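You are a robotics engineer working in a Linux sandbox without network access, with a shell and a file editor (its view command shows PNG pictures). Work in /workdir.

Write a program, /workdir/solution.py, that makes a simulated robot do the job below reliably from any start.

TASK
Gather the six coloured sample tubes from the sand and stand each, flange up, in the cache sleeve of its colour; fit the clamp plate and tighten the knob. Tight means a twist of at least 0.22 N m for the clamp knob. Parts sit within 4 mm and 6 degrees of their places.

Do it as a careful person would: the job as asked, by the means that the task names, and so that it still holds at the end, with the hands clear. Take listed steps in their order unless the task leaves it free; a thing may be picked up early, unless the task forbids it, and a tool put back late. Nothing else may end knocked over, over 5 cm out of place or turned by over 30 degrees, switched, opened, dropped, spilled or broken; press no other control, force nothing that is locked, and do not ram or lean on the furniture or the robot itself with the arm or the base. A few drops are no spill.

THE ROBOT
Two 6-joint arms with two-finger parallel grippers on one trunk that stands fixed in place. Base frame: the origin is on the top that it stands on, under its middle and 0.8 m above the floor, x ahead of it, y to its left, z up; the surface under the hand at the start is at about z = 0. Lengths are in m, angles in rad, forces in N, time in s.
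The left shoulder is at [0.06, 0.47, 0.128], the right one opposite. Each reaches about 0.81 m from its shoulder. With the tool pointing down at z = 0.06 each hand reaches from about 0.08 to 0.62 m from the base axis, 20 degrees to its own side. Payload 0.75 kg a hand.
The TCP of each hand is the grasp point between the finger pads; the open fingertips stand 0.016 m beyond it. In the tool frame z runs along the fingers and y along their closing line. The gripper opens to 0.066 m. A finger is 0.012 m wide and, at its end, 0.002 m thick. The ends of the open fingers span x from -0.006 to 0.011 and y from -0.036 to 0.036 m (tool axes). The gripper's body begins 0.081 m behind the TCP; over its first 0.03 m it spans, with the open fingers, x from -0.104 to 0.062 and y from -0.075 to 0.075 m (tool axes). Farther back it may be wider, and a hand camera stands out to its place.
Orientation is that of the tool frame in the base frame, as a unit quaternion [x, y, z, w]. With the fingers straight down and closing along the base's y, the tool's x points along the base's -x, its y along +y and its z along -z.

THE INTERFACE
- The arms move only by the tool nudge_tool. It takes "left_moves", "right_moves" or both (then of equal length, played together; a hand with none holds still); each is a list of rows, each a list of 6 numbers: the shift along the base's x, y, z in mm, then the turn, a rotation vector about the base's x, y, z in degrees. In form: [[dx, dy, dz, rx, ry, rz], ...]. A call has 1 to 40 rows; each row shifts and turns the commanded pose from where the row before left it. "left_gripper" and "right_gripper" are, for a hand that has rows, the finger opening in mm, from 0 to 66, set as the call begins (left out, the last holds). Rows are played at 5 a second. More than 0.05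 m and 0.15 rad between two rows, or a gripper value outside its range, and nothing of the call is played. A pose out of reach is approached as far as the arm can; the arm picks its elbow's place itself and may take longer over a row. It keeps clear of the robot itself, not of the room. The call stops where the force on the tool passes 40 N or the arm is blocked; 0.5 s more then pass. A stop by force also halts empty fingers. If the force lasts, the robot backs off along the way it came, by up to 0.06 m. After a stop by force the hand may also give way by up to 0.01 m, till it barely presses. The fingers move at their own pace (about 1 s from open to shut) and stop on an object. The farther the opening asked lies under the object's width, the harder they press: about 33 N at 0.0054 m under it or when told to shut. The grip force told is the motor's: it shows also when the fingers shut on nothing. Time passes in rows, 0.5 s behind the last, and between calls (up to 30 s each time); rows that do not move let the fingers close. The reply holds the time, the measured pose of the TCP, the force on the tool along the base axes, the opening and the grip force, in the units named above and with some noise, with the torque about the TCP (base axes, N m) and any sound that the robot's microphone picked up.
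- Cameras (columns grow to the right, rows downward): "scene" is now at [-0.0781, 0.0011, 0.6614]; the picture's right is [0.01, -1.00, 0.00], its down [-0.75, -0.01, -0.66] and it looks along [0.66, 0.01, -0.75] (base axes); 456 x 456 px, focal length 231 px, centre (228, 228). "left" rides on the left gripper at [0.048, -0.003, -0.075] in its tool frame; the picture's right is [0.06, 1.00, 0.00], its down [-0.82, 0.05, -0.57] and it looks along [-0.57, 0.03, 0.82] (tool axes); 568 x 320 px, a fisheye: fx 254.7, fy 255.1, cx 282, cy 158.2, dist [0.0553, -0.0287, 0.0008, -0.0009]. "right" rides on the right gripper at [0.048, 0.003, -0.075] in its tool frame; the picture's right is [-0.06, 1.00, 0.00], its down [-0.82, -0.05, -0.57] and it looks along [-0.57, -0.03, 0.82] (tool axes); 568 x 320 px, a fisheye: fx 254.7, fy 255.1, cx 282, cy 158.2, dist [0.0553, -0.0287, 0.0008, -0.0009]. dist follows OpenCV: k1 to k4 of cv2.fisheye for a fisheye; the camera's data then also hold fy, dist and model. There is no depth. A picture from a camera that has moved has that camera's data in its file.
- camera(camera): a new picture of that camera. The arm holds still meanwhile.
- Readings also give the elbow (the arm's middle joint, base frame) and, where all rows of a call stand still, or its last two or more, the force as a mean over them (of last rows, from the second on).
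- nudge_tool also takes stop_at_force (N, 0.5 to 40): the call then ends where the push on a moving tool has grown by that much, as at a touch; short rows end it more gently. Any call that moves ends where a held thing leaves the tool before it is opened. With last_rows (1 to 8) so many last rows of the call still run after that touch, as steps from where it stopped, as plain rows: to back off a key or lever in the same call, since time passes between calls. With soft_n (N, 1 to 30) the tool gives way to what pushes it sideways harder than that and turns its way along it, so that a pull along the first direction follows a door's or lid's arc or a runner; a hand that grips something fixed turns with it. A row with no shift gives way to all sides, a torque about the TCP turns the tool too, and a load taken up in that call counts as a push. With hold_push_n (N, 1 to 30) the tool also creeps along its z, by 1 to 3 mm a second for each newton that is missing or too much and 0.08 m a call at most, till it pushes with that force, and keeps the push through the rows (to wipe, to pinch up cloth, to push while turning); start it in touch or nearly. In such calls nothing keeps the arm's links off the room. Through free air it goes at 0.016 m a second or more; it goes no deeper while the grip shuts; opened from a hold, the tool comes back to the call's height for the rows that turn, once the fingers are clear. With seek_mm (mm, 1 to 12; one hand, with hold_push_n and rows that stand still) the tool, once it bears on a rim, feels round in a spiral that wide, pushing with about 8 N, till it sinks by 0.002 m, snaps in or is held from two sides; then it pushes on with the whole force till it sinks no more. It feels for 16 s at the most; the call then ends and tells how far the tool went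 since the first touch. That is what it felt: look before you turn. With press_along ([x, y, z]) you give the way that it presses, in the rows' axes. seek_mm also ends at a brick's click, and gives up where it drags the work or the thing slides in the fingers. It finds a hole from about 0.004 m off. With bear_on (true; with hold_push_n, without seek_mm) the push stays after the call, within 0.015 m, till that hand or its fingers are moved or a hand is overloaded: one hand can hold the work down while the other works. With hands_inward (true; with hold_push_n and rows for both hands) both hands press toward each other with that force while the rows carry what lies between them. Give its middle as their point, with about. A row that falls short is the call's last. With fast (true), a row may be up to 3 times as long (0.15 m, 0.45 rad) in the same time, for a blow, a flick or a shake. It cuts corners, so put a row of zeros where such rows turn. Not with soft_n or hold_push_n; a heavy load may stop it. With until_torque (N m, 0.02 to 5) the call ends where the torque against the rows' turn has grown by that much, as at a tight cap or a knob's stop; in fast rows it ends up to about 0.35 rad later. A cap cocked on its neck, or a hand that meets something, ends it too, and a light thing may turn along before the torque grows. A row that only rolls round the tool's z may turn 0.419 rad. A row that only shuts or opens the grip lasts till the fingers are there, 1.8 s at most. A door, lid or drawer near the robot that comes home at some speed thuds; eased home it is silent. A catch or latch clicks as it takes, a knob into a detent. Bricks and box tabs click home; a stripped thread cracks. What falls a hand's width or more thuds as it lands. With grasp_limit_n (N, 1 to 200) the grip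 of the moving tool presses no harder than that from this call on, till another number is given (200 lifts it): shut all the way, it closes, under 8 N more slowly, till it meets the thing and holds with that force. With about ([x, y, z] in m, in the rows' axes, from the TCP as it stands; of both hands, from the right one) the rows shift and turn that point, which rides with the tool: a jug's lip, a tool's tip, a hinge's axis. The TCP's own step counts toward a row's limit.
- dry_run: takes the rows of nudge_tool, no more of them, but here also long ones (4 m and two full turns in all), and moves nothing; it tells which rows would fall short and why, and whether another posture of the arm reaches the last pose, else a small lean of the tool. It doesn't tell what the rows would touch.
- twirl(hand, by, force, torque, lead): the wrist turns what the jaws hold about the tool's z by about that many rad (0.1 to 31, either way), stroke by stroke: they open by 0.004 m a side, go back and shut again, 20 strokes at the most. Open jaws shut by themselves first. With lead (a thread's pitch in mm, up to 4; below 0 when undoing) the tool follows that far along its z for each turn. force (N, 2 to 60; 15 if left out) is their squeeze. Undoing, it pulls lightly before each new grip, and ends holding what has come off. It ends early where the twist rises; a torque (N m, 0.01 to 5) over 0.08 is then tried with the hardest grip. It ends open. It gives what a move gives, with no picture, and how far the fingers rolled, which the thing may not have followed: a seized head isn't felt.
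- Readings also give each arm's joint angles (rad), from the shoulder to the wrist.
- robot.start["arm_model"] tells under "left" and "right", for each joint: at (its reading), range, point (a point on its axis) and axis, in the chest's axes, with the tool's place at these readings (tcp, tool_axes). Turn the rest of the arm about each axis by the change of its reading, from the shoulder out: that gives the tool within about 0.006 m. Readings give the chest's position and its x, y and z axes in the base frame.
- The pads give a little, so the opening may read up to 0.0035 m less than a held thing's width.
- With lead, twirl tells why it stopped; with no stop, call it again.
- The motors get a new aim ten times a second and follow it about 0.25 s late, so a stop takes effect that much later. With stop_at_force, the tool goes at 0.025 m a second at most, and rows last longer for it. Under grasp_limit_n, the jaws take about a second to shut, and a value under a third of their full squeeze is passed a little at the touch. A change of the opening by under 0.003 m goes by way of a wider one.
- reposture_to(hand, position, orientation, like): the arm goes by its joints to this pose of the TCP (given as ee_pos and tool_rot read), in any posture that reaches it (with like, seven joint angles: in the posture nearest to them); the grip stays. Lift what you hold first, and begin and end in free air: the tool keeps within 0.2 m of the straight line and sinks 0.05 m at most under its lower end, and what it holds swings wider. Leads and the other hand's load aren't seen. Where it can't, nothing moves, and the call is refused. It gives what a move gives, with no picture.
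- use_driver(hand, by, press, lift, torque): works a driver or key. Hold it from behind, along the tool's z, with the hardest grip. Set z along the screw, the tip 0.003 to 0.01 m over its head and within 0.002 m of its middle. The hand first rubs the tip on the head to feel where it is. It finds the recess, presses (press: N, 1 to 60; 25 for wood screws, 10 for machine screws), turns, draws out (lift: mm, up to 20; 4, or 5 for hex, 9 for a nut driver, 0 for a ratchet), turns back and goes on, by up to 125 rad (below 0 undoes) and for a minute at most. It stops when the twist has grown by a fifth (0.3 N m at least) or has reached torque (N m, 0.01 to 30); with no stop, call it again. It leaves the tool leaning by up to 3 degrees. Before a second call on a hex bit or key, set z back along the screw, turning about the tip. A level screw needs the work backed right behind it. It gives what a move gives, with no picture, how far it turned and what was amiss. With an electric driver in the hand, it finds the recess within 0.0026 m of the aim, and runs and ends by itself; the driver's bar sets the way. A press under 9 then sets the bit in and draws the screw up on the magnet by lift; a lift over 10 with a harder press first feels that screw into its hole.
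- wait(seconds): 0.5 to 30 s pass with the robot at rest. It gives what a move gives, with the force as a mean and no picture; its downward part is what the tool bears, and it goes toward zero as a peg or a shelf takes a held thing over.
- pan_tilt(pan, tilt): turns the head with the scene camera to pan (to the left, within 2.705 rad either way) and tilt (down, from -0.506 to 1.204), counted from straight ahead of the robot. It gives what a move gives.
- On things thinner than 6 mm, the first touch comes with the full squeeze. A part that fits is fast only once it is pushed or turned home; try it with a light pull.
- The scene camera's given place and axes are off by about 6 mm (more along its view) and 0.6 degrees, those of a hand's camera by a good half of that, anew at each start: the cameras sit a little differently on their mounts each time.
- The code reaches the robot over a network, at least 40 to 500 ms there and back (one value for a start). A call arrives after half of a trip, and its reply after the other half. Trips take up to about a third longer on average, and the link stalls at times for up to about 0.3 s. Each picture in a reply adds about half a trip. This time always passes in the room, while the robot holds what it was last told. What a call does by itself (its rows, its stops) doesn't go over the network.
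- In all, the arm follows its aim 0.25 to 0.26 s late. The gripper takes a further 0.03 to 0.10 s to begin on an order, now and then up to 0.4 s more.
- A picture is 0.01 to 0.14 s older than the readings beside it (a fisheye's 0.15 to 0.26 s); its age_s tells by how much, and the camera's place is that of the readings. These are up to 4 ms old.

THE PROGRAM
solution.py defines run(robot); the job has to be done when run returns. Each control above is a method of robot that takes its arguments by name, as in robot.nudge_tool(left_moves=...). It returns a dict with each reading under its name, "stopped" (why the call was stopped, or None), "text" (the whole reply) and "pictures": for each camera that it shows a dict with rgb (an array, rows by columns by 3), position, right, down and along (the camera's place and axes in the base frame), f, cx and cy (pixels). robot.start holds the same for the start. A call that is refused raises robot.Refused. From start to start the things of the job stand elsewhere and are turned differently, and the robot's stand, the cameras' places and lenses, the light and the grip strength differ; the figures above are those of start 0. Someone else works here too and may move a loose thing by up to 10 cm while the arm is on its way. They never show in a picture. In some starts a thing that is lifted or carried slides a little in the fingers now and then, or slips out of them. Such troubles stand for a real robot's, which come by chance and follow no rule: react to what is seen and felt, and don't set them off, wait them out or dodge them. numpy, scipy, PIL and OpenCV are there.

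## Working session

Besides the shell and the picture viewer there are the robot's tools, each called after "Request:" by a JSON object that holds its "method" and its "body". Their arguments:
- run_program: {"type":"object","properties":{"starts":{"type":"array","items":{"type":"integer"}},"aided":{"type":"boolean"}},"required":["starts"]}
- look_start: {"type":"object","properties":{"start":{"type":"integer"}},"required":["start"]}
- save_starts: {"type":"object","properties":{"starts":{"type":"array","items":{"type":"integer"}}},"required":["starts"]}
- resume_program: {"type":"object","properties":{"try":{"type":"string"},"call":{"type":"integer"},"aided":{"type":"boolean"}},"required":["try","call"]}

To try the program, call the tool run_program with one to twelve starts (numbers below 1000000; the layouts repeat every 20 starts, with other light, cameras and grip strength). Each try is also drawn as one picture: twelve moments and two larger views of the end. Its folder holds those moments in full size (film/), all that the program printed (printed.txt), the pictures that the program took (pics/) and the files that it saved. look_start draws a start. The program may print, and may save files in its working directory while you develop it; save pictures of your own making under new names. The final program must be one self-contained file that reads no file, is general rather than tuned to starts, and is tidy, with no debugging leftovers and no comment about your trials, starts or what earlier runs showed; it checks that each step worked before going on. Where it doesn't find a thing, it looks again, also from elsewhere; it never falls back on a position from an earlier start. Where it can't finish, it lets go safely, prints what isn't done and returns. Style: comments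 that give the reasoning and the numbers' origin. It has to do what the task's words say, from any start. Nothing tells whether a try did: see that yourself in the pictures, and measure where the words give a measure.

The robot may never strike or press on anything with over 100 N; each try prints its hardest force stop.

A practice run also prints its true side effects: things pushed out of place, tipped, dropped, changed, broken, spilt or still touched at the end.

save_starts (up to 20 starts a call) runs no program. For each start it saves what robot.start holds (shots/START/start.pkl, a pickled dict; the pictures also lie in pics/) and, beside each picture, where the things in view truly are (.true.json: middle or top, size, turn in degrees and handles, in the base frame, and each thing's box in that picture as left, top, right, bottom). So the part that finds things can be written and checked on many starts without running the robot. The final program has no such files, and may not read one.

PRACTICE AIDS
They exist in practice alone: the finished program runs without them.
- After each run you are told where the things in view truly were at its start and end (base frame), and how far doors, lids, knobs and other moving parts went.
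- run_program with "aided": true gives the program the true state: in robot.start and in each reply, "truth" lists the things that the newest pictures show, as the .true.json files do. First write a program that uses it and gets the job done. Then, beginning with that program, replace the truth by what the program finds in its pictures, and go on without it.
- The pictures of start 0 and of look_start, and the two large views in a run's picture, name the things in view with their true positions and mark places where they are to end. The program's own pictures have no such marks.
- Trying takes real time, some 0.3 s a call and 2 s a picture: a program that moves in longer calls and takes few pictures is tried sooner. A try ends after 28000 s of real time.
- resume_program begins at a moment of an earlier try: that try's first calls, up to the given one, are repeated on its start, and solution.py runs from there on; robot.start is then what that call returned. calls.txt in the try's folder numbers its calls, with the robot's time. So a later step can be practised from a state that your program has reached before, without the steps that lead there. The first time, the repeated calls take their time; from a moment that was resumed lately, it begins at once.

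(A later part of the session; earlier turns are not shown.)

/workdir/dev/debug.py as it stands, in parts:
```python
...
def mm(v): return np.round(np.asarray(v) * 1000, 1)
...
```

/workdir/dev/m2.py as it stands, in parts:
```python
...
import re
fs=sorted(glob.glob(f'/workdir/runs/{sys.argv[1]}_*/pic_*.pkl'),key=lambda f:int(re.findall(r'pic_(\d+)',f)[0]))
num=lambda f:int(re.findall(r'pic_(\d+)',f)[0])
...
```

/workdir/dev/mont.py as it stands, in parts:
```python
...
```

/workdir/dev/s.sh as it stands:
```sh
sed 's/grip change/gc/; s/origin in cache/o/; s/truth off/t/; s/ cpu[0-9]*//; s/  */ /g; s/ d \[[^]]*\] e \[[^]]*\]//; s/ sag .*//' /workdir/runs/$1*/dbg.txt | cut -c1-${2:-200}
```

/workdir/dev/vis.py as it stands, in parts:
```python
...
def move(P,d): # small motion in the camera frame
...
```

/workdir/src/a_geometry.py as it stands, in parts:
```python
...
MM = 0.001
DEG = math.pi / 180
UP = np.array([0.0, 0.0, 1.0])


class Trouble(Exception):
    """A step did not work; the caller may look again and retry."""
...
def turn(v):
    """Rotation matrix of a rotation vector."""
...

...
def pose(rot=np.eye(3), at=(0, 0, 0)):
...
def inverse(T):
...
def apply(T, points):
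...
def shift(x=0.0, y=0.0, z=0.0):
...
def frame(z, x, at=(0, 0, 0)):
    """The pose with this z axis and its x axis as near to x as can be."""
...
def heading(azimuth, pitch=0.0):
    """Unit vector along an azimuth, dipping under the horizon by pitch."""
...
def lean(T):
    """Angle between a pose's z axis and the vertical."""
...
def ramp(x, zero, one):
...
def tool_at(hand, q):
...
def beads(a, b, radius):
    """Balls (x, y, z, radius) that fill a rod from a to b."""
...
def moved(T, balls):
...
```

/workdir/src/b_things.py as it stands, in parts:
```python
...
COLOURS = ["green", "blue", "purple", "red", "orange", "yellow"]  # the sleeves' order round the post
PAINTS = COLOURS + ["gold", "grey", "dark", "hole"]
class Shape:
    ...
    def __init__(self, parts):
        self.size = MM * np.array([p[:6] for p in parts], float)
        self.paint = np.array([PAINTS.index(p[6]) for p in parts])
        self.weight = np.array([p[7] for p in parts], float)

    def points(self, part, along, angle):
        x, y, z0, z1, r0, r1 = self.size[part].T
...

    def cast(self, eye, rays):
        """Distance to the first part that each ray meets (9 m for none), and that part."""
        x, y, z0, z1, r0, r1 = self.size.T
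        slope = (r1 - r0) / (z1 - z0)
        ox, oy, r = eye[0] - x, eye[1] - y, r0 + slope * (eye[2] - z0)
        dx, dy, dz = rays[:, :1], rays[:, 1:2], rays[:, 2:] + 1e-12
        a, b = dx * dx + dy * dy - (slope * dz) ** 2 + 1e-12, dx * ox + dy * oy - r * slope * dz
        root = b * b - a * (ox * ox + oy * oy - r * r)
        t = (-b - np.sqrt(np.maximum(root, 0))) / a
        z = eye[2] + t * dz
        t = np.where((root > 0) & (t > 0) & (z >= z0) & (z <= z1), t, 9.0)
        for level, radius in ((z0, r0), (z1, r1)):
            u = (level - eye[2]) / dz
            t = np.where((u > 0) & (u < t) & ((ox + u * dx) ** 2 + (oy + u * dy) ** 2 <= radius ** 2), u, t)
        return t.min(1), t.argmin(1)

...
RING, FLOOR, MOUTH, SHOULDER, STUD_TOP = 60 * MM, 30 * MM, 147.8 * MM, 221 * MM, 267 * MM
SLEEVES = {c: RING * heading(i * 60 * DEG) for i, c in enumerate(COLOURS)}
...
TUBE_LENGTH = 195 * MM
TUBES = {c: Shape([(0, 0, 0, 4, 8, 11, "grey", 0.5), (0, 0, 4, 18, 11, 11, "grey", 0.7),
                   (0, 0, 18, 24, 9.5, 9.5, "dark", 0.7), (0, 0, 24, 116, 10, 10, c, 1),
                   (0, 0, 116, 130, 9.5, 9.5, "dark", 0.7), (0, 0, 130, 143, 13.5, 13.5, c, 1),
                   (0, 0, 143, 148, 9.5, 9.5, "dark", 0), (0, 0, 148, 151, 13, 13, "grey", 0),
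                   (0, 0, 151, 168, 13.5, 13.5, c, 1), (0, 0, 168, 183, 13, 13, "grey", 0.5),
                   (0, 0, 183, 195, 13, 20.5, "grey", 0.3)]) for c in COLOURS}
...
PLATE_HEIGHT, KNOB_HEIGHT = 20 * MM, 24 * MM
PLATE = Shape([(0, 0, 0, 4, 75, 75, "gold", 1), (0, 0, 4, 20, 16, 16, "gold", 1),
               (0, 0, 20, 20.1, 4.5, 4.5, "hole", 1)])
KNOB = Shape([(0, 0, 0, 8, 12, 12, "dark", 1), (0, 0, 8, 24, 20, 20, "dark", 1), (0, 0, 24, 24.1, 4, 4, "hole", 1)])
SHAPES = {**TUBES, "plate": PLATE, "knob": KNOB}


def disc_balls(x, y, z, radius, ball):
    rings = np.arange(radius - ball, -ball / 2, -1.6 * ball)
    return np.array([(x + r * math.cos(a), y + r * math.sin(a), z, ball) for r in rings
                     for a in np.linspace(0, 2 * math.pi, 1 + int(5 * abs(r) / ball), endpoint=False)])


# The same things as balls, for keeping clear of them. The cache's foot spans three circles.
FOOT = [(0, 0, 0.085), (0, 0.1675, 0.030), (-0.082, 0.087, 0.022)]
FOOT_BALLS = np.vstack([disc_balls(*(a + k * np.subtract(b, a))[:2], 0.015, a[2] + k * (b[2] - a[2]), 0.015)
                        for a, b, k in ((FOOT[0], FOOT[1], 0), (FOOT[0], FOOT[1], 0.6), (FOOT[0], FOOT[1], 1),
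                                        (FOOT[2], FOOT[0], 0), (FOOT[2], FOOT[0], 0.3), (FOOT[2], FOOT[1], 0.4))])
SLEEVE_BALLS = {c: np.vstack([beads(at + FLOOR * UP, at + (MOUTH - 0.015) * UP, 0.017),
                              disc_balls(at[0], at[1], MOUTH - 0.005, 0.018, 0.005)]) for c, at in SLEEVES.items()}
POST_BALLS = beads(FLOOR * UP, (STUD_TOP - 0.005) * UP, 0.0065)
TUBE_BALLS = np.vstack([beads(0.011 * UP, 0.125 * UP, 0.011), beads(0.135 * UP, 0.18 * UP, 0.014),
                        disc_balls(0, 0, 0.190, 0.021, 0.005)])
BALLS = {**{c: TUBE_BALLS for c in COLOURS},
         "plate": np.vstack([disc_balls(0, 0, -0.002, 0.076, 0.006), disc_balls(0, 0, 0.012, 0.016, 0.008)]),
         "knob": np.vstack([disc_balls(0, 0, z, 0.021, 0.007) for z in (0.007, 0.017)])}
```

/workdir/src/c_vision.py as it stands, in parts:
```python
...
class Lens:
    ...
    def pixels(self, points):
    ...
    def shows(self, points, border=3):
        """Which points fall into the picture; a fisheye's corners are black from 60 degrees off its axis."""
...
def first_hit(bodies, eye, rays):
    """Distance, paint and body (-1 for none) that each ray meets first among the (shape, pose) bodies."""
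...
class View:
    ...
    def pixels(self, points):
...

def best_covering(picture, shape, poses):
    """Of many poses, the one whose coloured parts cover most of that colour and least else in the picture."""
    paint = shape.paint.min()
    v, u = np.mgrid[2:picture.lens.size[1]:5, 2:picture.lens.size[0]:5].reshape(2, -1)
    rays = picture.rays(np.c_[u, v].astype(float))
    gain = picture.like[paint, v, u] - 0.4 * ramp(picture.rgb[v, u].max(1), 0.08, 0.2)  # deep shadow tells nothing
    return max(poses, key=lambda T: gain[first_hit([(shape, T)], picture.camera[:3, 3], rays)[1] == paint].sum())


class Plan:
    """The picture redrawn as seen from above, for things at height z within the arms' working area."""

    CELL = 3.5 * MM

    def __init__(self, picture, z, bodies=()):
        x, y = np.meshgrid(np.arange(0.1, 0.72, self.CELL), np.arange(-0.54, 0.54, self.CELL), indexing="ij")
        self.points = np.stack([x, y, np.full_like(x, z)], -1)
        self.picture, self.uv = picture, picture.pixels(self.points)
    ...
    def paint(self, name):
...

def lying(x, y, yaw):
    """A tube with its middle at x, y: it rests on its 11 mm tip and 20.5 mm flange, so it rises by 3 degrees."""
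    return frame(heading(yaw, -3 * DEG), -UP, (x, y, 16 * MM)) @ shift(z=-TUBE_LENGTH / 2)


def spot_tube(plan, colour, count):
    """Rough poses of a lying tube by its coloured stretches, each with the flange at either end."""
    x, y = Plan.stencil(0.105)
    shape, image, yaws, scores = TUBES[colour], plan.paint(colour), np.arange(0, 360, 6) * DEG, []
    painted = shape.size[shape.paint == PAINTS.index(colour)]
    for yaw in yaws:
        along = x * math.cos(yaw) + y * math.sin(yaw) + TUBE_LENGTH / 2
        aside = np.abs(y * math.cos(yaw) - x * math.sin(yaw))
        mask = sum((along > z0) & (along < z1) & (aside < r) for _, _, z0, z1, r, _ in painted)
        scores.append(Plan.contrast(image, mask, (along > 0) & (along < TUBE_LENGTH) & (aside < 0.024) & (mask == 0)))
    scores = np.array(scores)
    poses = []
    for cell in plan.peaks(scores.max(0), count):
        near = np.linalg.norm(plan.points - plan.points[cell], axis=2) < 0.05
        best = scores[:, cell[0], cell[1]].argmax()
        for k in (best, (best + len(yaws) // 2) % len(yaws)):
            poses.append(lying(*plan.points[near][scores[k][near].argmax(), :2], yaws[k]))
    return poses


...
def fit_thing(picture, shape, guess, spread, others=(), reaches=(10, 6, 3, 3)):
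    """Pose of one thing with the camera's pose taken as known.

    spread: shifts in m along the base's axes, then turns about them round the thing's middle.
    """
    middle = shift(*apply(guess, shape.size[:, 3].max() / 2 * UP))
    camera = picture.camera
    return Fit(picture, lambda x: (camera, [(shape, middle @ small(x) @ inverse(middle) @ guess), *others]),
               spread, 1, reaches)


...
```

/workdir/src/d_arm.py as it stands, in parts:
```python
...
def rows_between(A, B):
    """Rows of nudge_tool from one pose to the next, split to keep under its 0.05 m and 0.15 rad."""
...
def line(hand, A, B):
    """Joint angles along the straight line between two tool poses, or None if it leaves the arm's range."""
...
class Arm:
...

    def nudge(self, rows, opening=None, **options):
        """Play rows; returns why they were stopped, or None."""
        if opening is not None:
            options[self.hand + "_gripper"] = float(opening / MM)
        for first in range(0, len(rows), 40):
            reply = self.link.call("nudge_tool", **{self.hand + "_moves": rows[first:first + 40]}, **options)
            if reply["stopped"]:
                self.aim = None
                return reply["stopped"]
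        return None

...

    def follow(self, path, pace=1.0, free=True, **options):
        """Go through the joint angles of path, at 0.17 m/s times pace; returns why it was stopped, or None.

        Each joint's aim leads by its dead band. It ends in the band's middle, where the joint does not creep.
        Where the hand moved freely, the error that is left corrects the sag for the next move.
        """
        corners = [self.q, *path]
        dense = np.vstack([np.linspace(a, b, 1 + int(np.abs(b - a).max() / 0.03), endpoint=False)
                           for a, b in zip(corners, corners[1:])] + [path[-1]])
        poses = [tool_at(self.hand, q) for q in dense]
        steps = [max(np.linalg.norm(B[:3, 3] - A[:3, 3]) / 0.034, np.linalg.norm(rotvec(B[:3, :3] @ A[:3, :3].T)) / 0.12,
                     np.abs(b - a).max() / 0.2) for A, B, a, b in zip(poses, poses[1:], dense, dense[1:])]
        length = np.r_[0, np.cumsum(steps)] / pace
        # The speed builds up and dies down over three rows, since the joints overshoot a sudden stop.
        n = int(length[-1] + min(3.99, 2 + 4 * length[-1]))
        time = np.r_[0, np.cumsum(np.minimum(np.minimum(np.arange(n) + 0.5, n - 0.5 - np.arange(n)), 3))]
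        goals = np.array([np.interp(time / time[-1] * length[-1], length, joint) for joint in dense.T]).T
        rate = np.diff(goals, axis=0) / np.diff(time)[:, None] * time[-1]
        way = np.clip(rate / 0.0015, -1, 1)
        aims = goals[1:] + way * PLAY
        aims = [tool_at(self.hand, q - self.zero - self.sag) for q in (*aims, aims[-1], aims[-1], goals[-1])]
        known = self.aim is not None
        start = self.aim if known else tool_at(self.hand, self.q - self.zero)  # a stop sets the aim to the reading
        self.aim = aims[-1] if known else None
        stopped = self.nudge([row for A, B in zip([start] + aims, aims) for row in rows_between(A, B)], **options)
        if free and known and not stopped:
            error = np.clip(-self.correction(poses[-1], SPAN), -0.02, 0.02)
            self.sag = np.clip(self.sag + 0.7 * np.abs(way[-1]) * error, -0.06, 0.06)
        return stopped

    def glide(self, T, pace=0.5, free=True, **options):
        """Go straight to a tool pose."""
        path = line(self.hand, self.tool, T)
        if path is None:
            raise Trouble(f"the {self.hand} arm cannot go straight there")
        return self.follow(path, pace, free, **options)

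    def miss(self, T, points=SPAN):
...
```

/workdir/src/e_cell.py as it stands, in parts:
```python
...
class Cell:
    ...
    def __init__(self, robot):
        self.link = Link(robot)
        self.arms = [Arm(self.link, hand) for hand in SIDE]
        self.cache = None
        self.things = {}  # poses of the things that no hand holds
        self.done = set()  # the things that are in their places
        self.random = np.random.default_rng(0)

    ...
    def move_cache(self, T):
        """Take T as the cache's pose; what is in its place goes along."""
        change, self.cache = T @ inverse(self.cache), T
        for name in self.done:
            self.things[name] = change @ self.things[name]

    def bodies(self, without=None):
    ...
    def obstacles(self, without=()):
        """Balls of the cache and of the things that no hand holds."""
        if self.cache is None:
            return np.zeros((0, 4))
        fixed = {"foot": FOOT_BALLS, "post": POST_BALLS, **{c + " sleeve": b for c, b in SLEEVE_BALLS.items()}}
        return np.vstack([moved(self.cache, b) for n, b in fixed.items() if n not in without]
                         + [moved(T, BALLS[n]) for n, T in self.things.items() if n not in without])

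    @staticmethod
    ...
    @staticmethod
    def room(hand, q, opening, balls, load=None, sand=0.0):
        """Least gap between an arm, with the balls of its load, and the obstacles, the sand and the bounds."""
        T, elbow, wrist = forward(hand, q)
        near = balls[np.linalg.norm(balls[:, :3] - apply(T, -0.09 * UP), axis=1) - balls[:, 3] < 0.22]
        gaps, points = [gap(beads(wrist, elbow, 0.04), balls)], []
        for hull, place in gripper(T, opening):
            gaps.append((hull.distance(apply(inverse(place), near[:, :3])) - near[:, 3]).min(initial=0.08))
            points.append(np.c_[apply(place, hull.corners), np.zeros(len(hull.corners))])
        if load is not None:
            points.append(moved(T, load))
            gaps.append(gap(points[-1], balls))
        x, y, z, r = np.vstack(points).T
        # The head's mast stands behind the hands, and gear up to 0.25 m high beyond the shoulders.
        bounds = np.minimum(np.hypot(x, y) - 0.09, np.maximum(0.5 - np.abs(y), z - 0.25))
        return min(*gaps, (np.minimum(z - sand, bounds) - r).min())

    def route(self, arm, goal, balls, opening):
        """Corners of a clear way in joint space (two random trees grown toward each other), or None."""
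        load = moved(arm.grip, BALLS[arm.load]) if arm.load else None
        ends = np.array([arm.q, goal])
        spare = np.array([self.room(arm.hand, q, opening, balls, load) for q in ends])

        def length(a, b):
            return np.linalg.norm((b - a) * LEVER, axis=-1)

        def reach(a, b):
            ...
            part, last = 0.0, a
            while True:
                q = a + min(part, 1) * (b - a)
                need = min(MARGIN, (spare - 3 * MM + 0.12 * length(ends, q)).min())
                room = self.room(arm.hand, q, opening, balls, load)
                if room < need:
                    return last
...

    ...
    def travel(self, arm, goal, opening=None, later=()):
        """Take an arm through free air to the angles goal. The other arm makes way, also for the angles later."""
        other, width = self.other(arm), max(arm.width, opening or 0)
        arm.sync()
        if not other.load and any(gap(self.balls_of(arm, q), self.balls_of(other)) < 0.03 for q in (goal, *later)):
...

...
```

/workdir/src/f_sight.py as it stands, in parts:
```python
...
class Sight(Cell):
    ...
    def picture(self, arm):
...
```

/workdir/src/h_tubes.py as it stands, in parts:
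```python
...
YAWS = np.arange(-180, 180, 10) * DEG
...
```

```bash
cd /workdir && cp -r src src_bak_022 && python - <<'EOF'
import re
def sub(path, old, new, count=1):
    s = open(path).read()
    assert old in s, (path, old)
    open(path, 'w').write(s.replace(old, new, count))

# ---- geometry
sub('src/a_geometry.py', 'UP = np.array([0.0, 0.0, 1.0])\n', 'UP = np.array([0.0, 0.0, 1.0])\nYAWS = np.arange(-180, 180, 10) * DEG\n')

# ---- things
sub('src/b_things.py', '''    def cast(self, eye, rays):''', '''    def skin(self):
        """Points spread over the parts of the main paint, and their normals, as long as the area each stands for."""
        points, normals = [], []
        for x, y, z0, z1, r, _ in self.size[self.paint == self.paint.min()]:
            flat = z1 - z0 < r / 4
            n = 4 if flat else 1 + int((z1 - z0) / 0.012)
            for part, angle in itertools.product((np.arange(n) + 0.5) / n, np.arange(10) * 36 * DEG):
                out = heading(angle + 7 * part)
                if flat:
                    points += [(x, y, z) + r * math.sqrt(part) * out for z in (z0, z1)]
                    normals += [way * math.pi * r * r / (10 * n) for way in (-UP, UP)]
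                else:
                    points.append((x, y, z0 + part * (z1 - z0)) + r * out)
                    normals.append(out * 2 * math.pi * r * (z1 - z0) / (10 * n))
        return np.array(points), np.array(normals)

    def cast(self, eye, rays):''')
sub('src/b_things.py', '''        self.weight = np.array([p[7] for p in parts], float)
''', '''        self.weight = np.array([p[7] for p in parts], float)
        self.middle = self.size[:, 3].max() / 2 * UP
''')
sub('src/b_things.py', '''SHAPES = {**TUBES, "plate": PLATE, "knob": KNOB}
''', '''SHAPES = {**TUBES, "plate": PLATE, "knob": KNOB}
# Where each thing belongs, and where plate and knob are stowed on the cache's foot, the plate on a peg.
PLACES = {**{c: at + FLOOR * UP for c, at in SLEEVES.items()},
          "plate": (FLOOR + TUBE_LENGTH) * UP, "knob": (FLOOR + TUBE_LENGTH + PLATE_HEIGHT) * UP}
THREAD = 7 * MM  # the knob slips onto the stud down to this far over its place, and is screwed from there
STOWED = {"plate": shift(0, 0.1675, 0.044), "knob": shift(-0.082, 0.087, FLOOR)}


def lying(x, y, yaw):
    """A tube with its middle at x, y: it rests on its 11 mm tip and 20.5 mm flange, so it rises by 3 degrees."""
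    return frame(heading(yaw, -3 * DEG), -UP, (x, y, 16 * MM)) @ shift(z=-TUBE_LENGTH / 2)


def resting(name, x, y):
    """The poses in which a thing may rest on the sand with its middle over x, y."""
    if name in COLOURS:
        return [lying(x, y, yaw) for yaw in YAWS[::3]]
    if name == "plate":
        return [shift(x, y)]
    on_side = [frame(heading(yaw), -UP, (x, y, 20 * MM)) @ shift(*-KNOB.middle) for yaw in YAWS[::3]]
    return [shift(x, y), frame(-UP, heading(0), (x, y, KNOB_HEIGHT))] + on_side


def landmarks(name, T):
    """Points of a thing that a camera should see."""
    if name in COLOURS:
        return apply(T, np.outer(np.linspace(0, TUBE_LENGTH, 9), UP))
    radius, top = (0.07, 4 * MM) if name == "plate" else (0.02, KNOB_HEIGHT)
    return apply(T, [radius * heading(a) + top * UP for a in np.arange(8) * 45 * DEG])


def apart(name, A, B):
    """How far apart two poses of a thing are, its turn about its own axis left out."""
    ends = [(0, 0, 0), (TUBE_LENGTH if name in COLOURS else 0.04) * UP]
    return np.linalg.norm(apply(A, ends) - apply(B, ends), axis=1).max()
''')
sub('src/b_things.py', '''POST_BALLS =''', '''PEG_BALLS = np.vstack([disc_balls(0, 0.1675, 0.037, 0.022, 0.007), (0, 0.1675, 0.05, 0.004)])
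POST_BALLS =''')
sub('src/b_things.py', '''TUBE_BALLS =''', '''CACHE_BALLS = np.vstack([FOOT_BALLS, PEG_BALLS, POST_BALLS, *SLEEVE_BALLS.values()])
TUBE_BALLS =''')
sub('src/b_things.py', 'disc_balls(0, 0, -0.002, 0.076, 0.006)', 'disc_balls(0, 0, 0.002, 0.076, 0.005)')
s = open('src/b_things.py').read()
s += '''

def lowest(name, T):
    """Height of a thing's lowest point."""
    _, _, z0, z1, r0, r1 = SHAPES[name].size.T
    return T[2, 3] + (np.r_[z0, z1] * T[2, 2] - np.r_[r0, r1] * math.sin(lean(T))).min()
'''
open('src/b_things.py', 'w').write(s)

# ---- vision
s = open('src/c_vision.py').read()
a, b = s.index('def best_covering'), s.index('class Plan:')
s = s[:a] + '''class Cover:
    """Rates poses of a thing by how much of its colour, and how little else, they cover in a picture."""

    STEP = 3  # pixels from one sample of the picture to the next

    def __init__(self, picture, shape, others=()):
        self.picture, self.eye, self.middle = picture, picture.camera[:3, 3], shape.middle
        self.points, self.normals = shape.skin()
        v, u = np.mgrid[1:picture.lens.size[1]:self.STEP, 1:picture.lens.size[0]:self.STEP]
        self.rays = picture.rays(np.c_[u.ravel(), v.ravel()].astype(float))
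        self.depth, paint = (a.reshape(u.shape) for a in first_hit(others, self.eye, self.rays)[:2])
        # Deep shadow tells nothing, and neither does the colour that a known thing accounts for.
        self.gain = picture.like[shape.paint.min(), v, u] - 0.4 * ramp(picture.rgb[v, u].max(-1), 0.08, 0.2)
        known = cv2.dilate(((paint >= 0) & (paint <= PAINTS.index("gold"))).astype(np.uint8), np.ones((3, 3))) > 0
        self.gain[known] = np.minimum(self.gain[known], 0)

    def __call__(self, poses):
        turns = np.swapaxes(poses[..., :3, :3], -1, -2)
        points = self.points @ turns + poses[..., None, :3, 3]
        far = np.linalg.norm(points - self.eye, axis=-1)
        area = np.maximum(((self.eye - points) * (self.normals @ turns)).sum(-1), 0) / far ** 3
        local = apply(inverse(self.picture.camera), points)
        shown = self.picture.lens.shows(local)
        u, v = np.moveaxis(shown[..., None] * (self.picture.lens.pixels(local) / self.STEP).astype(int), -1, 0)
        score = (area * self.gain[v, u] * (shown & (far < self.depth[v, u]))).sum(-1)
        return np.where(points[..., 2].min(-1) > -5 * MM, score, -1)

    def hunt(self, random, count):
        """Poses in any attitude that cover well: random ones on the rays to the colour, bettered by random steps."""
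        def steps(n, reach, angle):
            T = np.tile(np.eye(4), (n, 1, 1))
            T[:, :3, :3] = Rotation.from_rotvec(random.normal(0, angle, (n, 3))).as_matrix()
            T[:, :3, 3] = random.normal(0, reach, (n, 3)) + self.middle - T[:, :3, :3] @ self.middle
            return T

        chance = ((self.gain.ravel() > 0.3) & (self.rays[:, 2] < -0.1)).astype(float)
        if not chance.any():
            return []
        rays = self.rays[random.choice(len(chance), 4000, p=chance / chance.sum())]
        heights = min(STUD_TOP, self.eye[2] - 0.05) * random.random((len(rays), 1)) ** 1.5
        poses = steps(len(rays), 0.01, 3)
        poses[:, :3, 3] += self.eye + rays * (heights - self.eye[2]) / rays[:, 2:] - self.middle
        poses = poses[np.argsort(-self(poses))[:16]]
        for scale in np.geomspace(1, 0.08, 24):
            trials = np.concatenate([poses[:, None], poses[:, None] @ steps(60, 0.02 * scale, 0.3 * scale)], 1)
            poses = trials[np.arange(len(poses)), self(trials).argmax(1)]
        best = []
        for T in poses[np.argsort(-self(poses))]:
            if all(abs(T[:3, 2] @ B[:3, 2]) < 0.98 or np.linalg.norm((T - B)[:3] @ np.r_[self.middle, 1]) > 0.025 for B in best):
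                best.append(T)
        flip = shift(*2 * self.middle) @ pose(turn((math.pi, 0, 0)))
        return [P for T in best[:count] for P in (T, T @ flip)]


''' + s[b:]
a, b = s.index('def lying('), s.index('def spot_tube')
s = s[:a] + s[b:]
s = s.replace('middle = shift(*apply(guess, shape.size[:, 3].max() / 2 * UP))', 'middle = shift(*apply(guess, shape.middle))')
open('src/c_vision.py', 'w').write(s)

# ---- arm
sub('src/d_arm.py', 'def follow(self, path, pace=1.0, free=True, **options):', 'def follow(self, path, pace=1.0, free=True, press=0.0, opening=None):')
sub('src/d_arm.py', '''        Where the hand moved freely, the error that is left corrects the sag for the next move.
        """
''', '''        Where the hand moved freely, the error that is left corrects the sag for the next move.
        The aim lies lower by press, which the soft joints turn into about 0.6 N for each mm.
        """
        if any(q is None for q in path):
            raise Trouble(f"the {self.hand} arm does not reach there")
''')
sub('src/d_arm.py', '''        aims = [tool_at(self.hand, q - self.zero - self.sag) for q in (*aims, aims[-1], aims[-1], goals[-1])]
''', '''        aims = [shift(z=-press) @ tool_at(self.hand, q - self.zero - self.sag)
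                for q in (*aims, aims[-1], aims[-1], goals[-1])]
''')
sub('src/d_arm.py', 'for row in rows_between(A, B)], **options)', 'for row in rows_between(A, B)], opening)')
sub('src/d_arm.py', '''    def glide(self, T, pace=0.5, free=True, **options):
        """Go straight to a tool pose."""
        path = line(self.hand, self.tool, T)
        if path is None:
            raise Trouble(f"the {self.hand} arm cannot go straight there")
        return self.follow(path, pace, free, **options)
''', '''    def glide(self, T, pace=0.5, **options):
        """Go straight to a tool pose."""
        return self.follow(line(self.hand, self.tool, T) or [None], pace, **options)
''')
sub('src/d_arm.py', '''    def nudge(self, rows, opening=None, **options):
        """Play rows; returns why they were stopped, or None."""
        if opening is not None:
            options[self.hand + "_gripper"] = float(opening / MM)
''', '''    def nudge(self, rows, opening=None):
        """Play rows; returns why they were stopped, or None."""
        options = {} if opening is None else {self.hand + "_gripper": float(opening / MM)}
''')

# ---- cell
sub('src/e_cell.py', '''        self.done = set()  # the things that are in their places
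''', '''        self.lost = {}  # where the things that are lost were last
        self.done = set()  # the things that are in their places
''')
sub('src/e_cell.py', '''        """Take T as the cache's pose; what is in its place goes along."""
        change, self.cache = T @ inverse(self.cache), T
        for name in self.done:
            self.things[name] = change @ self.things[name]
''', '''        """Take T as the cache's pose; what rests on it goes along."""
        change, self.cache = T @ inverse(self.cache), T
        for name, thing in self.things.items():
            if lowest(name, thing) > FLOOR - 5 * MM:
                self.things[name] = change @ thing
''')
sub('src/e_cell.py', '''        fixed = {"foot": FOOT_BALLS, "post": POST_BALLS, **{c + " sleeve": b for c, b in SLEEVE_BALLS.items()}}
        return np.vstack([moved(self.cache, b) for n, b in fixed.items() if n not in without]
                         + [moved(T, BALLS[n]) for n, T in self.things.items() if n not in without])
''', '''        balls = [moved(self.cache, CACHE_BALLS)] + [moved(T, BALLS[n]) for n, T in self.things.items() if n not in without]
        # What was lost near the cache may lie on it or lean against it.
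        if any(np.linalg.norm(T[:2, 3] - self.cache[:2, 3]) < 0.15 for T in self.lost.values()):
            balls.append(moved(self.cache, beads(0.06 * UP, 0.16 * UP, 0.13)))
        return np.vstack(balls)
''')
sub('src/e_cell.py', '''    def room(hand, q, opening, balls, load=None, sand=0.0):
        """Least gap between an arm, with the balls of its load, and the obstacles, the sand and the bounds."""
''', '''    def room(hand, q, opening, balls, load=None, sand=1.0):
        """Least gap between an arm, with the balls of its load, and the obstacles, the bounds and the sand.

        The height over the sand counts sand times.
        """
''')
sub('src/e_cell.py', 'return min(*gaps, (np.minimum(z - sand, bounds) - r).min())', 'return min(*gaps, sand * (z - r).min(), (bounds - r).min())')
sub('src/e_cell.py', '''        spare = np.array([self.room(arm.hand, q, opening, balls, load) for q in ends])
''', '''        # Twice the margin over the sand passes over pebbles and over a tube that is not known of.
        room_at = functools.partial(self.room, arm.hand, opening=opening, balls=balls, load=load, sand=0.5)
        spare = np.array([room_at(q) for q in ends])
''')
sub('src/e_cell.py', 'room = self.room(arm.hand, q, opening, balls, load)\n', 'room = room_at(q)\n')
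sub('src/e_cell.py', '''        other, width = self.other(arm), max(arm.width, opening or 0)
''', '''        if goal is None:
            raise Trouble(f"the {arm.hand} arm does not reach there")
        other, width = self.other(arm), max(arm.width, opening or 0)
''')
EOF
grep -h "confirm" runs/013*/dbg.txt | sed 's/cpu[0-9]*//; s/  */ /g' | grep -o "confirm [a-z]* [A-Za-z]* \[.*\])\]" | awk '{print $2,$3,$4,$5,$6,$7,$8,$9,$10,$11}' | head -60
```

```text
green True [([0.77], [211.0]), ([0.31], [82.0]), ([0.34], [90.0]), ([0.78], [212.0])]
blue True [([0.78], [209.0]), ([0.33], [89.0]), ([0.43], [112.0]), ([0.78], [208.0])]
purple True [([0.73], [205.0]), ([0.3], [79.0]), ([0.39], [99.0]), ([0.44], [124.0])]
red True [([0.8], [215.0]), ([0.3], [78.0]), ([0.3], [37.0]), ([0.19], [22.0])]
orange False [([0.16], [44.0]), ([0.25], [66.0]), ([0.24], [46.0]), ([0.29], [51.0])]
orange False [([0.29], [15.0]), ([0.2], [14.0]), ([0.17], [11.0]), ([0.2], [9.0])]
orange False [([0.14], [1.0]), ([0.01], [0.0]), ([0.14], [1.0]), ([0.01], [0.0])]
orange True [([0.29], [39.0]), ([0.61], [53.0]), ([0.22], [45.0]), ([0.25], [57.0])]
yellow True [([0.76], [217.0]), ([0.33], [87.0]), ([0.44], [109.0]), ([0.39], [105.0])]
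plate True [([0.69], [113.0]), ([0.12], [21.0]), ([0.13], [17.0]), ([0.39], [66.0]),
knob False [([0.5], [37.0]), ([0.34], [15.0]), ([0.43], [28.0]), ([0.31], [16.0]),
knob False [([0.29], [23.0]), ([0.28], [17.0]), ([0.39], [30.0]), ([0.22], [20.0])]
knob False [([0.36], [22.0]), ([0.39], [26.0]), ([0.36], [22.0]), ([0.18], [12.0])]
knob False [([0.52], [21.0]), ([0.5], [17.0]), ([0.39], [19.0]), ([0.42], [32.0]),
knob True [([0.54], [30.0]), ([0.28], [15.0]), ([0.29], [20.0]), ([0.35], [25.0]),
yellow True [([0.67], [144.0]), ([0.66], [145.0]), ([0.27], [46.0])]  
yellow True [([0.64], [159.0]), ([0.18], [48.0]), ([0.2], [47.0])]  
red True [([0.76], [178.0]), ([0.76], [177.0]), ([0.26], [69.0])]  
red True [([0.71], [183.0]), ([0.42], [106.0]), ([0.3], [88.0])]  
orange True [([0.65], [144.0]), ([0.65], [144.0]), ([0.24], [44.0])]  
orange True [([0.66], [167.0]), ([0.66], [167.0]), ([0.26], [55.0])]  
green True [([0.73], [176.0]), ([0.73], [177.0]), ([0.27], [70.0])]  
green True [([0.66], [172.0]), ([0.65], [166.0]), ([0.31], [91.0])]  
blue True [([0.55], [118.0]), ([0.22], [47.0]), ([0.18], [43.0])]  
blue True [([0.53], [130.0]), ([0.18], [42.0]), ([0.18], [48.0])]  
blue True [([0.72], [155.0])]      
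blue True [([0.66], [154.0]), ([0.66], [153.0]), ([0.27], [72.0])]  
blue True [([0.6], [159.0]), ([0.37], [94.0]), ([0.29], [85.0])]  
purple True [([0.76], [181.0]), ([0.76], [180.0]), ([0.32], [85.0])]  
purple True [([0.74], [188.0]), ([0.74], [189.0]), ([0.33], [97.0])]  
green True [([0.78], [216.0]), ([0.29], [75.0]), ([0.34], [88.0]), ([0.78], [216.0])]
blue True [([0.72], [196.0]), ([0.25], [72.0])]    
purple True [([0.75], [212.0]), ([0.31], [83.0]), ([0.4], [100.0]), ([0.38], [103.0])]
red True [([0.76], [201.0]), ([0.29], [76.0]), ([0.27], [33.0]), ([0.27], [31.0])]
orange True [([0.71], [176.0]), ([0.29], [75.0])]    
yellow True [([0.74], [208.0]), ([0.29], [76.0]), ([0.29], [77.0]), ([0.74], [209.0])]
plate True [([0.7], [110.0]), ([0.1], [18.0]), ([0.1], [13.0]), ([0.69], [114.0]),
knob True [([0.58], [42.0]), ([0.42], [19.0]), ([0.37], [13.0]), ([0.43], [29.0]),
yellow True [([0.61], [133.0]), ([0.6], [132.0]), ([0.24], [41.0])]  
yellow True [([0.56], [143.0]), ([0.14], [37.0]), ([0.19], [39.0])]  
green True [([0.74], [169.0]), ([0.74], [170.0]), ([0.31], [82.0])]  
green True [([0.71], [180.0]), ([0.46], [112.0]), ([0.32], [88.0])]  
blue True [([0.58], [129.0]), ([0.58], [129.0]), ([0.23], [45.0])]  
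blue True [([0.49], [132.0]), ([0.5], [132.0]), ([0.26], [57.0])]  
blue True [([0.61], [177.0]), ([0.28], [75.0]), ([0.15], [22.0])]  
blue True [([0.51], [117.0]), ([0.22], [20.0]), ([0.18], [18.0])]  
blue True [([0.49], [126.0]), ([0.17], [15.0]), ([0.11], [12.0])]  
blue True [([0.51], [137.0])]      
red True [([0.66], [162.0]), ([0.66], [161.0]), ([0.23], [62.0])]  
red True [([0.62], [166.0]), ([0.62], [164.0]), ([0.23], [68.0])]  
orange True [([0.62], [152.0]), ([0.62], [151.0]), ([0.24], [66.0])]  
orange True [([0.61], [166.0]), ([0.61], [166.0]), ([0.22], [66.0])]  
blue True [([0.62], [144.0]), ([0.62], [143.0]), ([0.23], [42.0])]  
blue True [([0.58], [148.0]), ([0.58], [148.0]), ([0.3], [58.0])]  
purple True [([0.78], [178.0]), ([0.78], [177.0]), ([0.33], [86.0])]  
purple True [([0.77], [194.0]), ([0.77], [194.0]), ([0.3], [86.0])]  
purple True [([0.78], [222.0]), ([0.32], [86.0]), ([0.32], [84.0]), ([0.78], [222.0])]
purple True [([0.7], [139.0]), ([0.39], [72.0]), ([0.34], [77.0])]  
purple True [([0.72], [154.0]), ([0.43], [83.0]), ([0.32], [77.0])]  
green True [([0.8], [212.0]), ([0.27], [75.0]), ([0.28], [76.0]), ([0.8], [213.0])]
```

```bash
cd /workdir && grep -n "confirm \(orange\|knob\|plate\)" runs/013*/dbg.txt | sed 's/cpu[0-9]*//; s/  */ /g' | cut -c1-260 | head -40; cd dev && python m2.py 013_start10 2>/dev/null; ls ../runs/013_start10 | grep pic_ | sort -t_ -k2 -n | head -34 | tr '\n' ' '
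```

```text
runs/013_start10/dbg.txt:50:[42 147s ] confirm orange False [([0.16], [44.0]), ([0.25], [66.0]), ([0.24], [46.0]), ([0.29], [51.0])] 
runs/013_start10/dbg.txt:52:[44 153s ] confirm orange False [([0.29], [15.0]), ([0.2], [14.0]), ([0.17], [11.0]), ([0.2], [9.0])] 
runs/013_start10/dbg.txt:54:[46 159s ] confirm orange False [([0.14], [1.0]), ([0.01], [0.0]), ([0.14], [1.0]), ([0.01], [0.0])] 
runs/013_start10/dbg.txt:56:[48 166s ] confirm orange True [([0.29], [39.0]), ([0.61], [53.0]), ([0.22], [45.0]), ([0.25], [57.0])] (array([310.7, -48. , 11. ]), 'truth off [-0.6 2.6 -0. ] tilt 93 yaw 36.0')
runs/013_start10/dbg.txt:60:[52 177s ] confirm plate True [([0.69], [113.0]), ([0.12], [21.0]), ([0.13], [17.0]), ([0.39], [66.0]), ([0.15], [22.0])] (array([458.7, 134.6, 44.4]), 'truth off [-0.3 2.6 0.4] tilt 0 yaw -90.0')
runs/013_start10/dbg.txt:62:[54 184s ] confirm knob False [([0.5], [37.0]), ([0.34], [15.0]), ([0.43], [28.0]), ([0.31], [16.0]), ([0.33], [25.0])] 
runs/013_start10/dbg.txt:64:[56 193s ] confirm knob False [([0.29], [23.0]), ([0.28], [17.0]), ([0.39], [30.0]), ([0.22], [20.0])] 
runs/013_start10/dbg.txt:66:[58 202s ] confirm knob False [([0.36], [22.0]), ([0.39], [26.0]), ([0.36], [22.0]), ([0.18], [12.0])] 
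runs/013_start10/dbg.txt:68:[60 210s ] confirm knob False [([0.52], [21.0]), ([0.5], [17.0]), ([0.39], [19.0]), ([0.42], [32.0]), ([0.47], [27.0])] 
runs/013_start10/dbg.txt:70:[62 218s ] confirm knob True [([0.54], [30.0]), ([0.28], [15.0]), ([0.29], [20.0]), ([0.35], [25.0]), ([0.46], [39.0])] (array([374.7, 53.8, 30.3]), 'truth off [-2.3 1.8 0.3] tilt 0 yaw -90.0')
runs/013_start10/dbg.txt:125:[103 367s ] confirm orange True [([0.65], [144.0]), ([0.65], [144.0]), ([0.24], [44.0])] (array([311.5, -47.9, 11.7]), 'truth off [-0.2 2.4 1.2] tilt 93 yaw 36.0')
runs/013_start10/dbg.txt:127:[105 371s ] confirm orange True [([0.66], [167.0]), ([0.66], [167.0]), ([0.26], [55.0])] (array([311. , -48.3, 11.5]), 'truth off [-0.4 2.2 1.3] tilt 93 yaw 36.0')
runs/013_start11/dbg.txt:50:[42 154s ] confirm orange True [([0.71], [176.0]), ([0.29], [75.0])] (array([318.2, -51.1, 8.9]), 'truth off [ 5.7 -1.4 -1.2] tilt 93 yaw 36.0')
runs/013_start11/dbg.txt:54:[46 167s ] confirm plate True [([0.7], [110.0]), ([0.1], [18.0]), ([0.1], [13.0]), ([0.69], [114.0]), ([0.09], [15.0])] (array([464.2, 131.2, 43.4]), 'truth off [ 5.2 -0.8 -0.6] tilt 0 yaw -90.0')
runs/013_start11/dbg.txt:56:[48 174s ] confirm knob True [([0.58], [42.0]), ([0.42], [19.0]), ([0.37], [13.0]), ([0.43], [29.0]), ([0.37], [15.0])] (array([381.8, 50.1, 29.9]), 'truth off [ 4.8 -1.9 -0.1] tilt 0 yaw -90.0')
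runs/013_start11/dbg.txt:199:[154 516s ] confirm orange True [([0.62], [152.0]), ([0.62], [151.0]), ([0.24], [66.0])] (array([317.5, -50.1, 9.4]), 'truth off [ 5.1 -0.2 -0.7] tilt 93 yaw 36.0')
runs/013_start11/dbg.txt:201:[156 520s ] confirm orange True [([0.61], [166.0]), ([0.61], [166.0]), ([0.22], [66.0])] (array([317. , -50.7, 8.9]), 'truth off [ 4.7 -0.8 -0.8] tilt 93 yaw 36.0')
runs/013_start3/dbg.txt:50:[42 150s ] confirm orange False [([0.52], [18.0]), ([0.53], [19.0]), ([0.37], [18.0]), ([0.49], [18.0])] 
runs/013_start3/dbg.txt:52:[44 156s ] confirm orange False [([0.16], [17.0]), ([0.25], [29.0]), ([0.18], [20.0]), ([0.14], [18.0])] 
runs/013_start3/dbg.txt:54:[46 162s ] confirm orange True [([0.78], [196.0]), ([0.3], [79.0]), ([0.42], [95.0]), ([0.37], [90.0])] (array([306.4, -0.5, 10. ]), 'truth off [-4.3 0.6 -0.5] tilt 93 yaw 36.0')
runs/013_start3/dbg.txt:58:[50 173s ] confirm plate True [([0.83], [141.0]), ([0.22], [38.0]), ([0.73], [129.0])] (array([453.3, 181.5, 43.3]), 'truth off [-5.7 -0.6 -0.7] tilt 0 yaw -90.0')
runs/013_start3/dbg.txt:60:[52 179s ] confirm knob True [([0.69], [49.0]), ([0.39], [12.0]), ([0.39], [26.0]), ([0.39], [11.0]), ([0.39], [28.0])] (array([371.8, 100.8, 29.7]), 'truth off [-5.2 -1.2 -0.3] tilt 0 yaw -90.0')
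runs/013_start3/dbg.txt:176:[146 468s ] confirm orange True [([0.65], [142.0]), ([0.17], [57.0]), ([0.19], [63.0])] (array([302.9, -2.3, 10.3]), 'truth off [-7.1 -0.7 0.1] tilt 93 yaw 36.0')
runs/013_start3/dbg.txt:179:[149 473s ] confirm orange True [([0.67], [171.0]), ([0.67], [171.0]), ([0.22], [47.0])] (array([303.5, -2.6, 11.2]), 'truth off [-6.4 -1. 0.4] tilt 93 yaw 36.0')
runs/013_start4/dbg.txt:50:[42 139s ] confirm orange True [([0.71], [192.0]), ([0.28], [75.0]), ([0.26], [26.0]), ([0.29], [24.0])] (array([257.2, -48.1, 8.9]), 'truth off [-5.1 1.8 -1.2] tilt 93 yaw 36.0')
runs/013_start4/dbg.txt:54:[46 151s ] confirm plate True [([0.7], [122.0]), ([0.11], [18.0]), ([0.15], [18.0]), ([0.58], [103.0]), ([0.11], [17.0])] (array([402.7, 133. , 44.3]), 'truth off [-6.3 1.1 0.3] tilt 0 yaw -90.0')
runs/013_start4/dbg.txt:56:[48 157s ] confirm knob True [([0.53], [39.0]), ([0.36], [12.0]), ([0.51], [17.0]), ([0.52], [20.0]), ([0.36], [8.0])] (array([320.1, 52.7, 30.3]), 'truth off [-6.9 0.7 0.3] tilt 0 yaw -90.0')
runs/013_start4/dbg.txt:200:[163 518s ] confirm orange True [([0.61], [136.0]), ([0.2], [66.0]), ([0.18], [57.0])] (array([255.5, -49.4, 9.6]), 'truth off [-6.4 0.8 -0.1] tilt 93 yaw 36.0')
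runs/013_start4/dbg.txt:202:[165 522s ] confirm orange True [([0.62], [156.0]), ([0.18], [69.0]), ([0.19], [48.0])] (array([257.1, -49. , 9.8]), 'truth off [-4.9 1.2 0.5] tilt 93 yaw 36.0')
pic_5.pkl pic_7.pkl pic_9.pkl pic_11.pkl pic_13.pkl pic_15.pkl pic_17.pkl pic_20.pkl pic_22.pkl pic_24.pkl pic_26.pkl pic_28.pkl pic_30.pkl pic_32.pkl pic_34.pkl pic_36.pkl pic_38.pkl pic_40.pkl pic_42.pkl pic_44.pkl pic_46.pkl pic_48.pkl pic_50.pkl pic_52.pkl pic_54.pkl pic_56.pkl pic_58.pkl pic_60.pkl pic_62.pkl pic_64.pkl pic_66.pkl pic_70.pkl pic_73.pkl pic_76.pkl 
```

```bash
cd /workdir/dev && python m2.py 013_start10 1 32,42,44,48,52,54,60,62,56
```

```text
Traceback (most recent call last):
  File "/workdir/dev/m2.py", line 8, in <module>
    mont([d['data']['rgb'][::-1,::-1] if d['arm'] else d['data']['rgb'][100:420] for d in D],'/workdir/v/a.png',cols=max(1,int(3.01/sc)),sc=sc,labels=[(num(f),d['arm']) for f,d in zip(fs,D)])
    ~~~~^^^^^^^^^^^^^^^^^^^^^^^^^^^^^^^^^^^^^^^^^^^^^^^^^^^^^^^^^^^^^^^^^^^^^^^^^^^^^^^^^^^^^^^^^^^^^^^^^^^^^^^^^^^^^^^^^^^^^^^^^^^^^^^^^^^^^^^^^^^^^^^^^^^^^^^^^^^^^^^^^^^^^^^^^^^^^^^^^^^^^^^
  File "/workdir/dev/mont.py", line 4, in mont
    w=max(i.shape[1] for i in ims);h=max(i.shape[0] for i in ims);w,h=int(w*sc),int(h*sc)
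ValueError: max() iterable argument is empty
```

View /workdir/v/a.png

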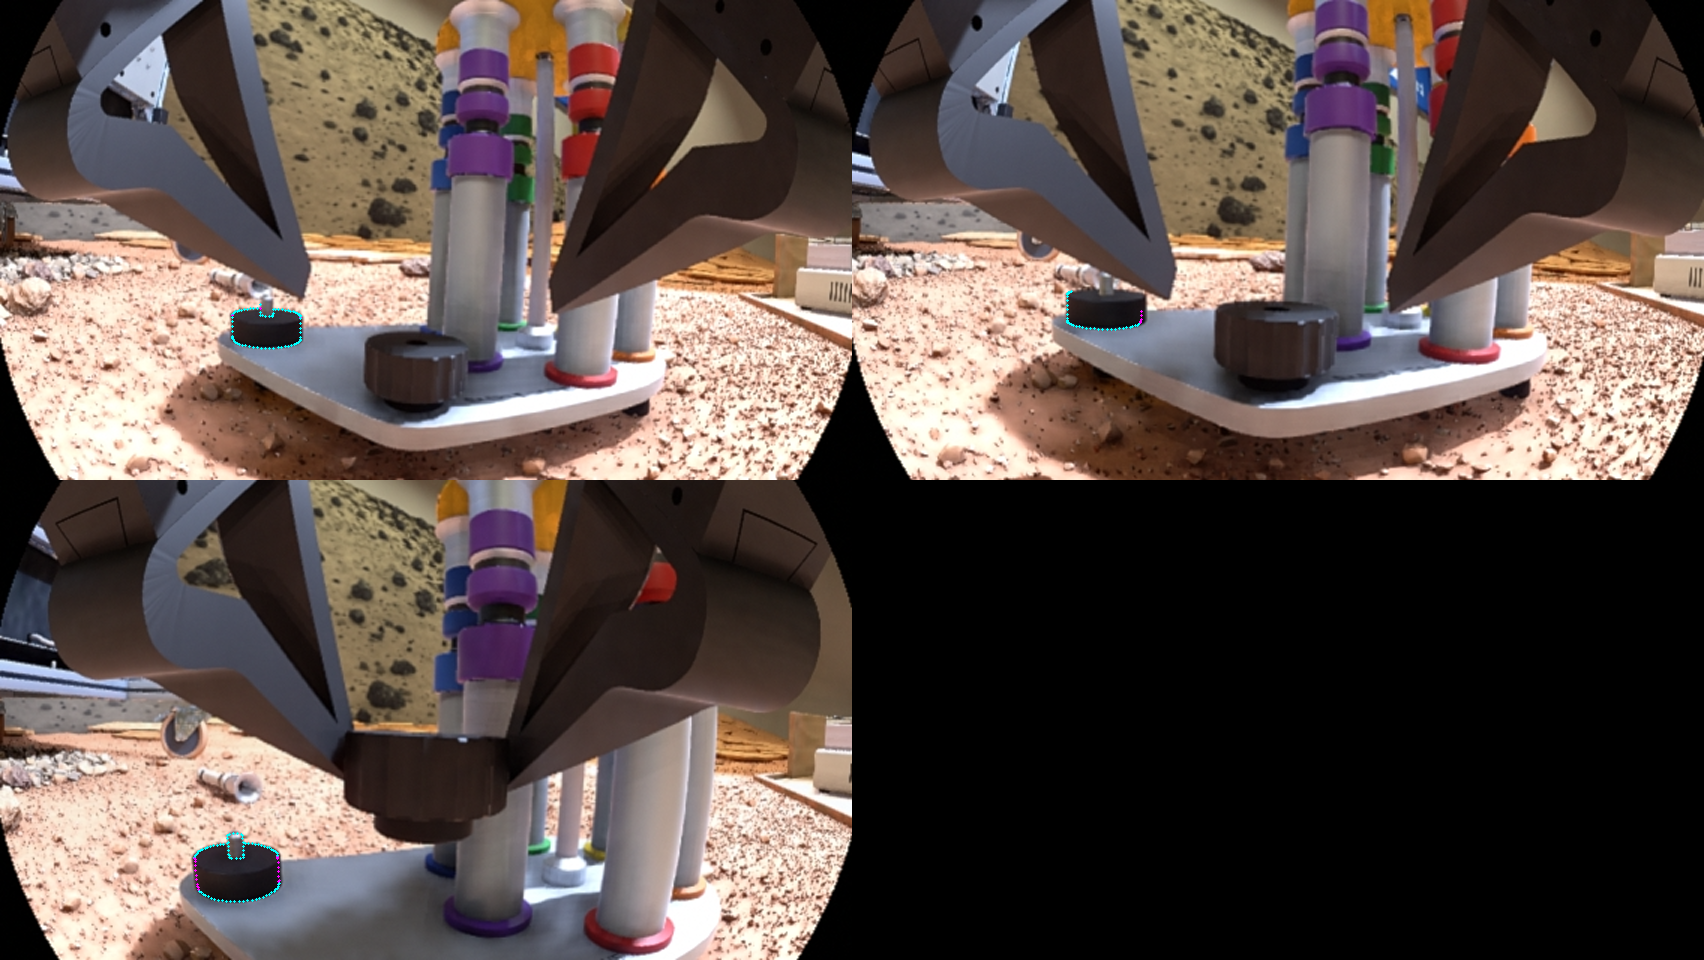

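```bash
cd /workdir/dev && sed -i 's|{sys.argv\[1\]}_\*/|{sys.argv[1]}*/|' m2.py && python m2.py 013_start10 1 32,42,44,48,52,54,60,62,56
```

```text
(no output)
```

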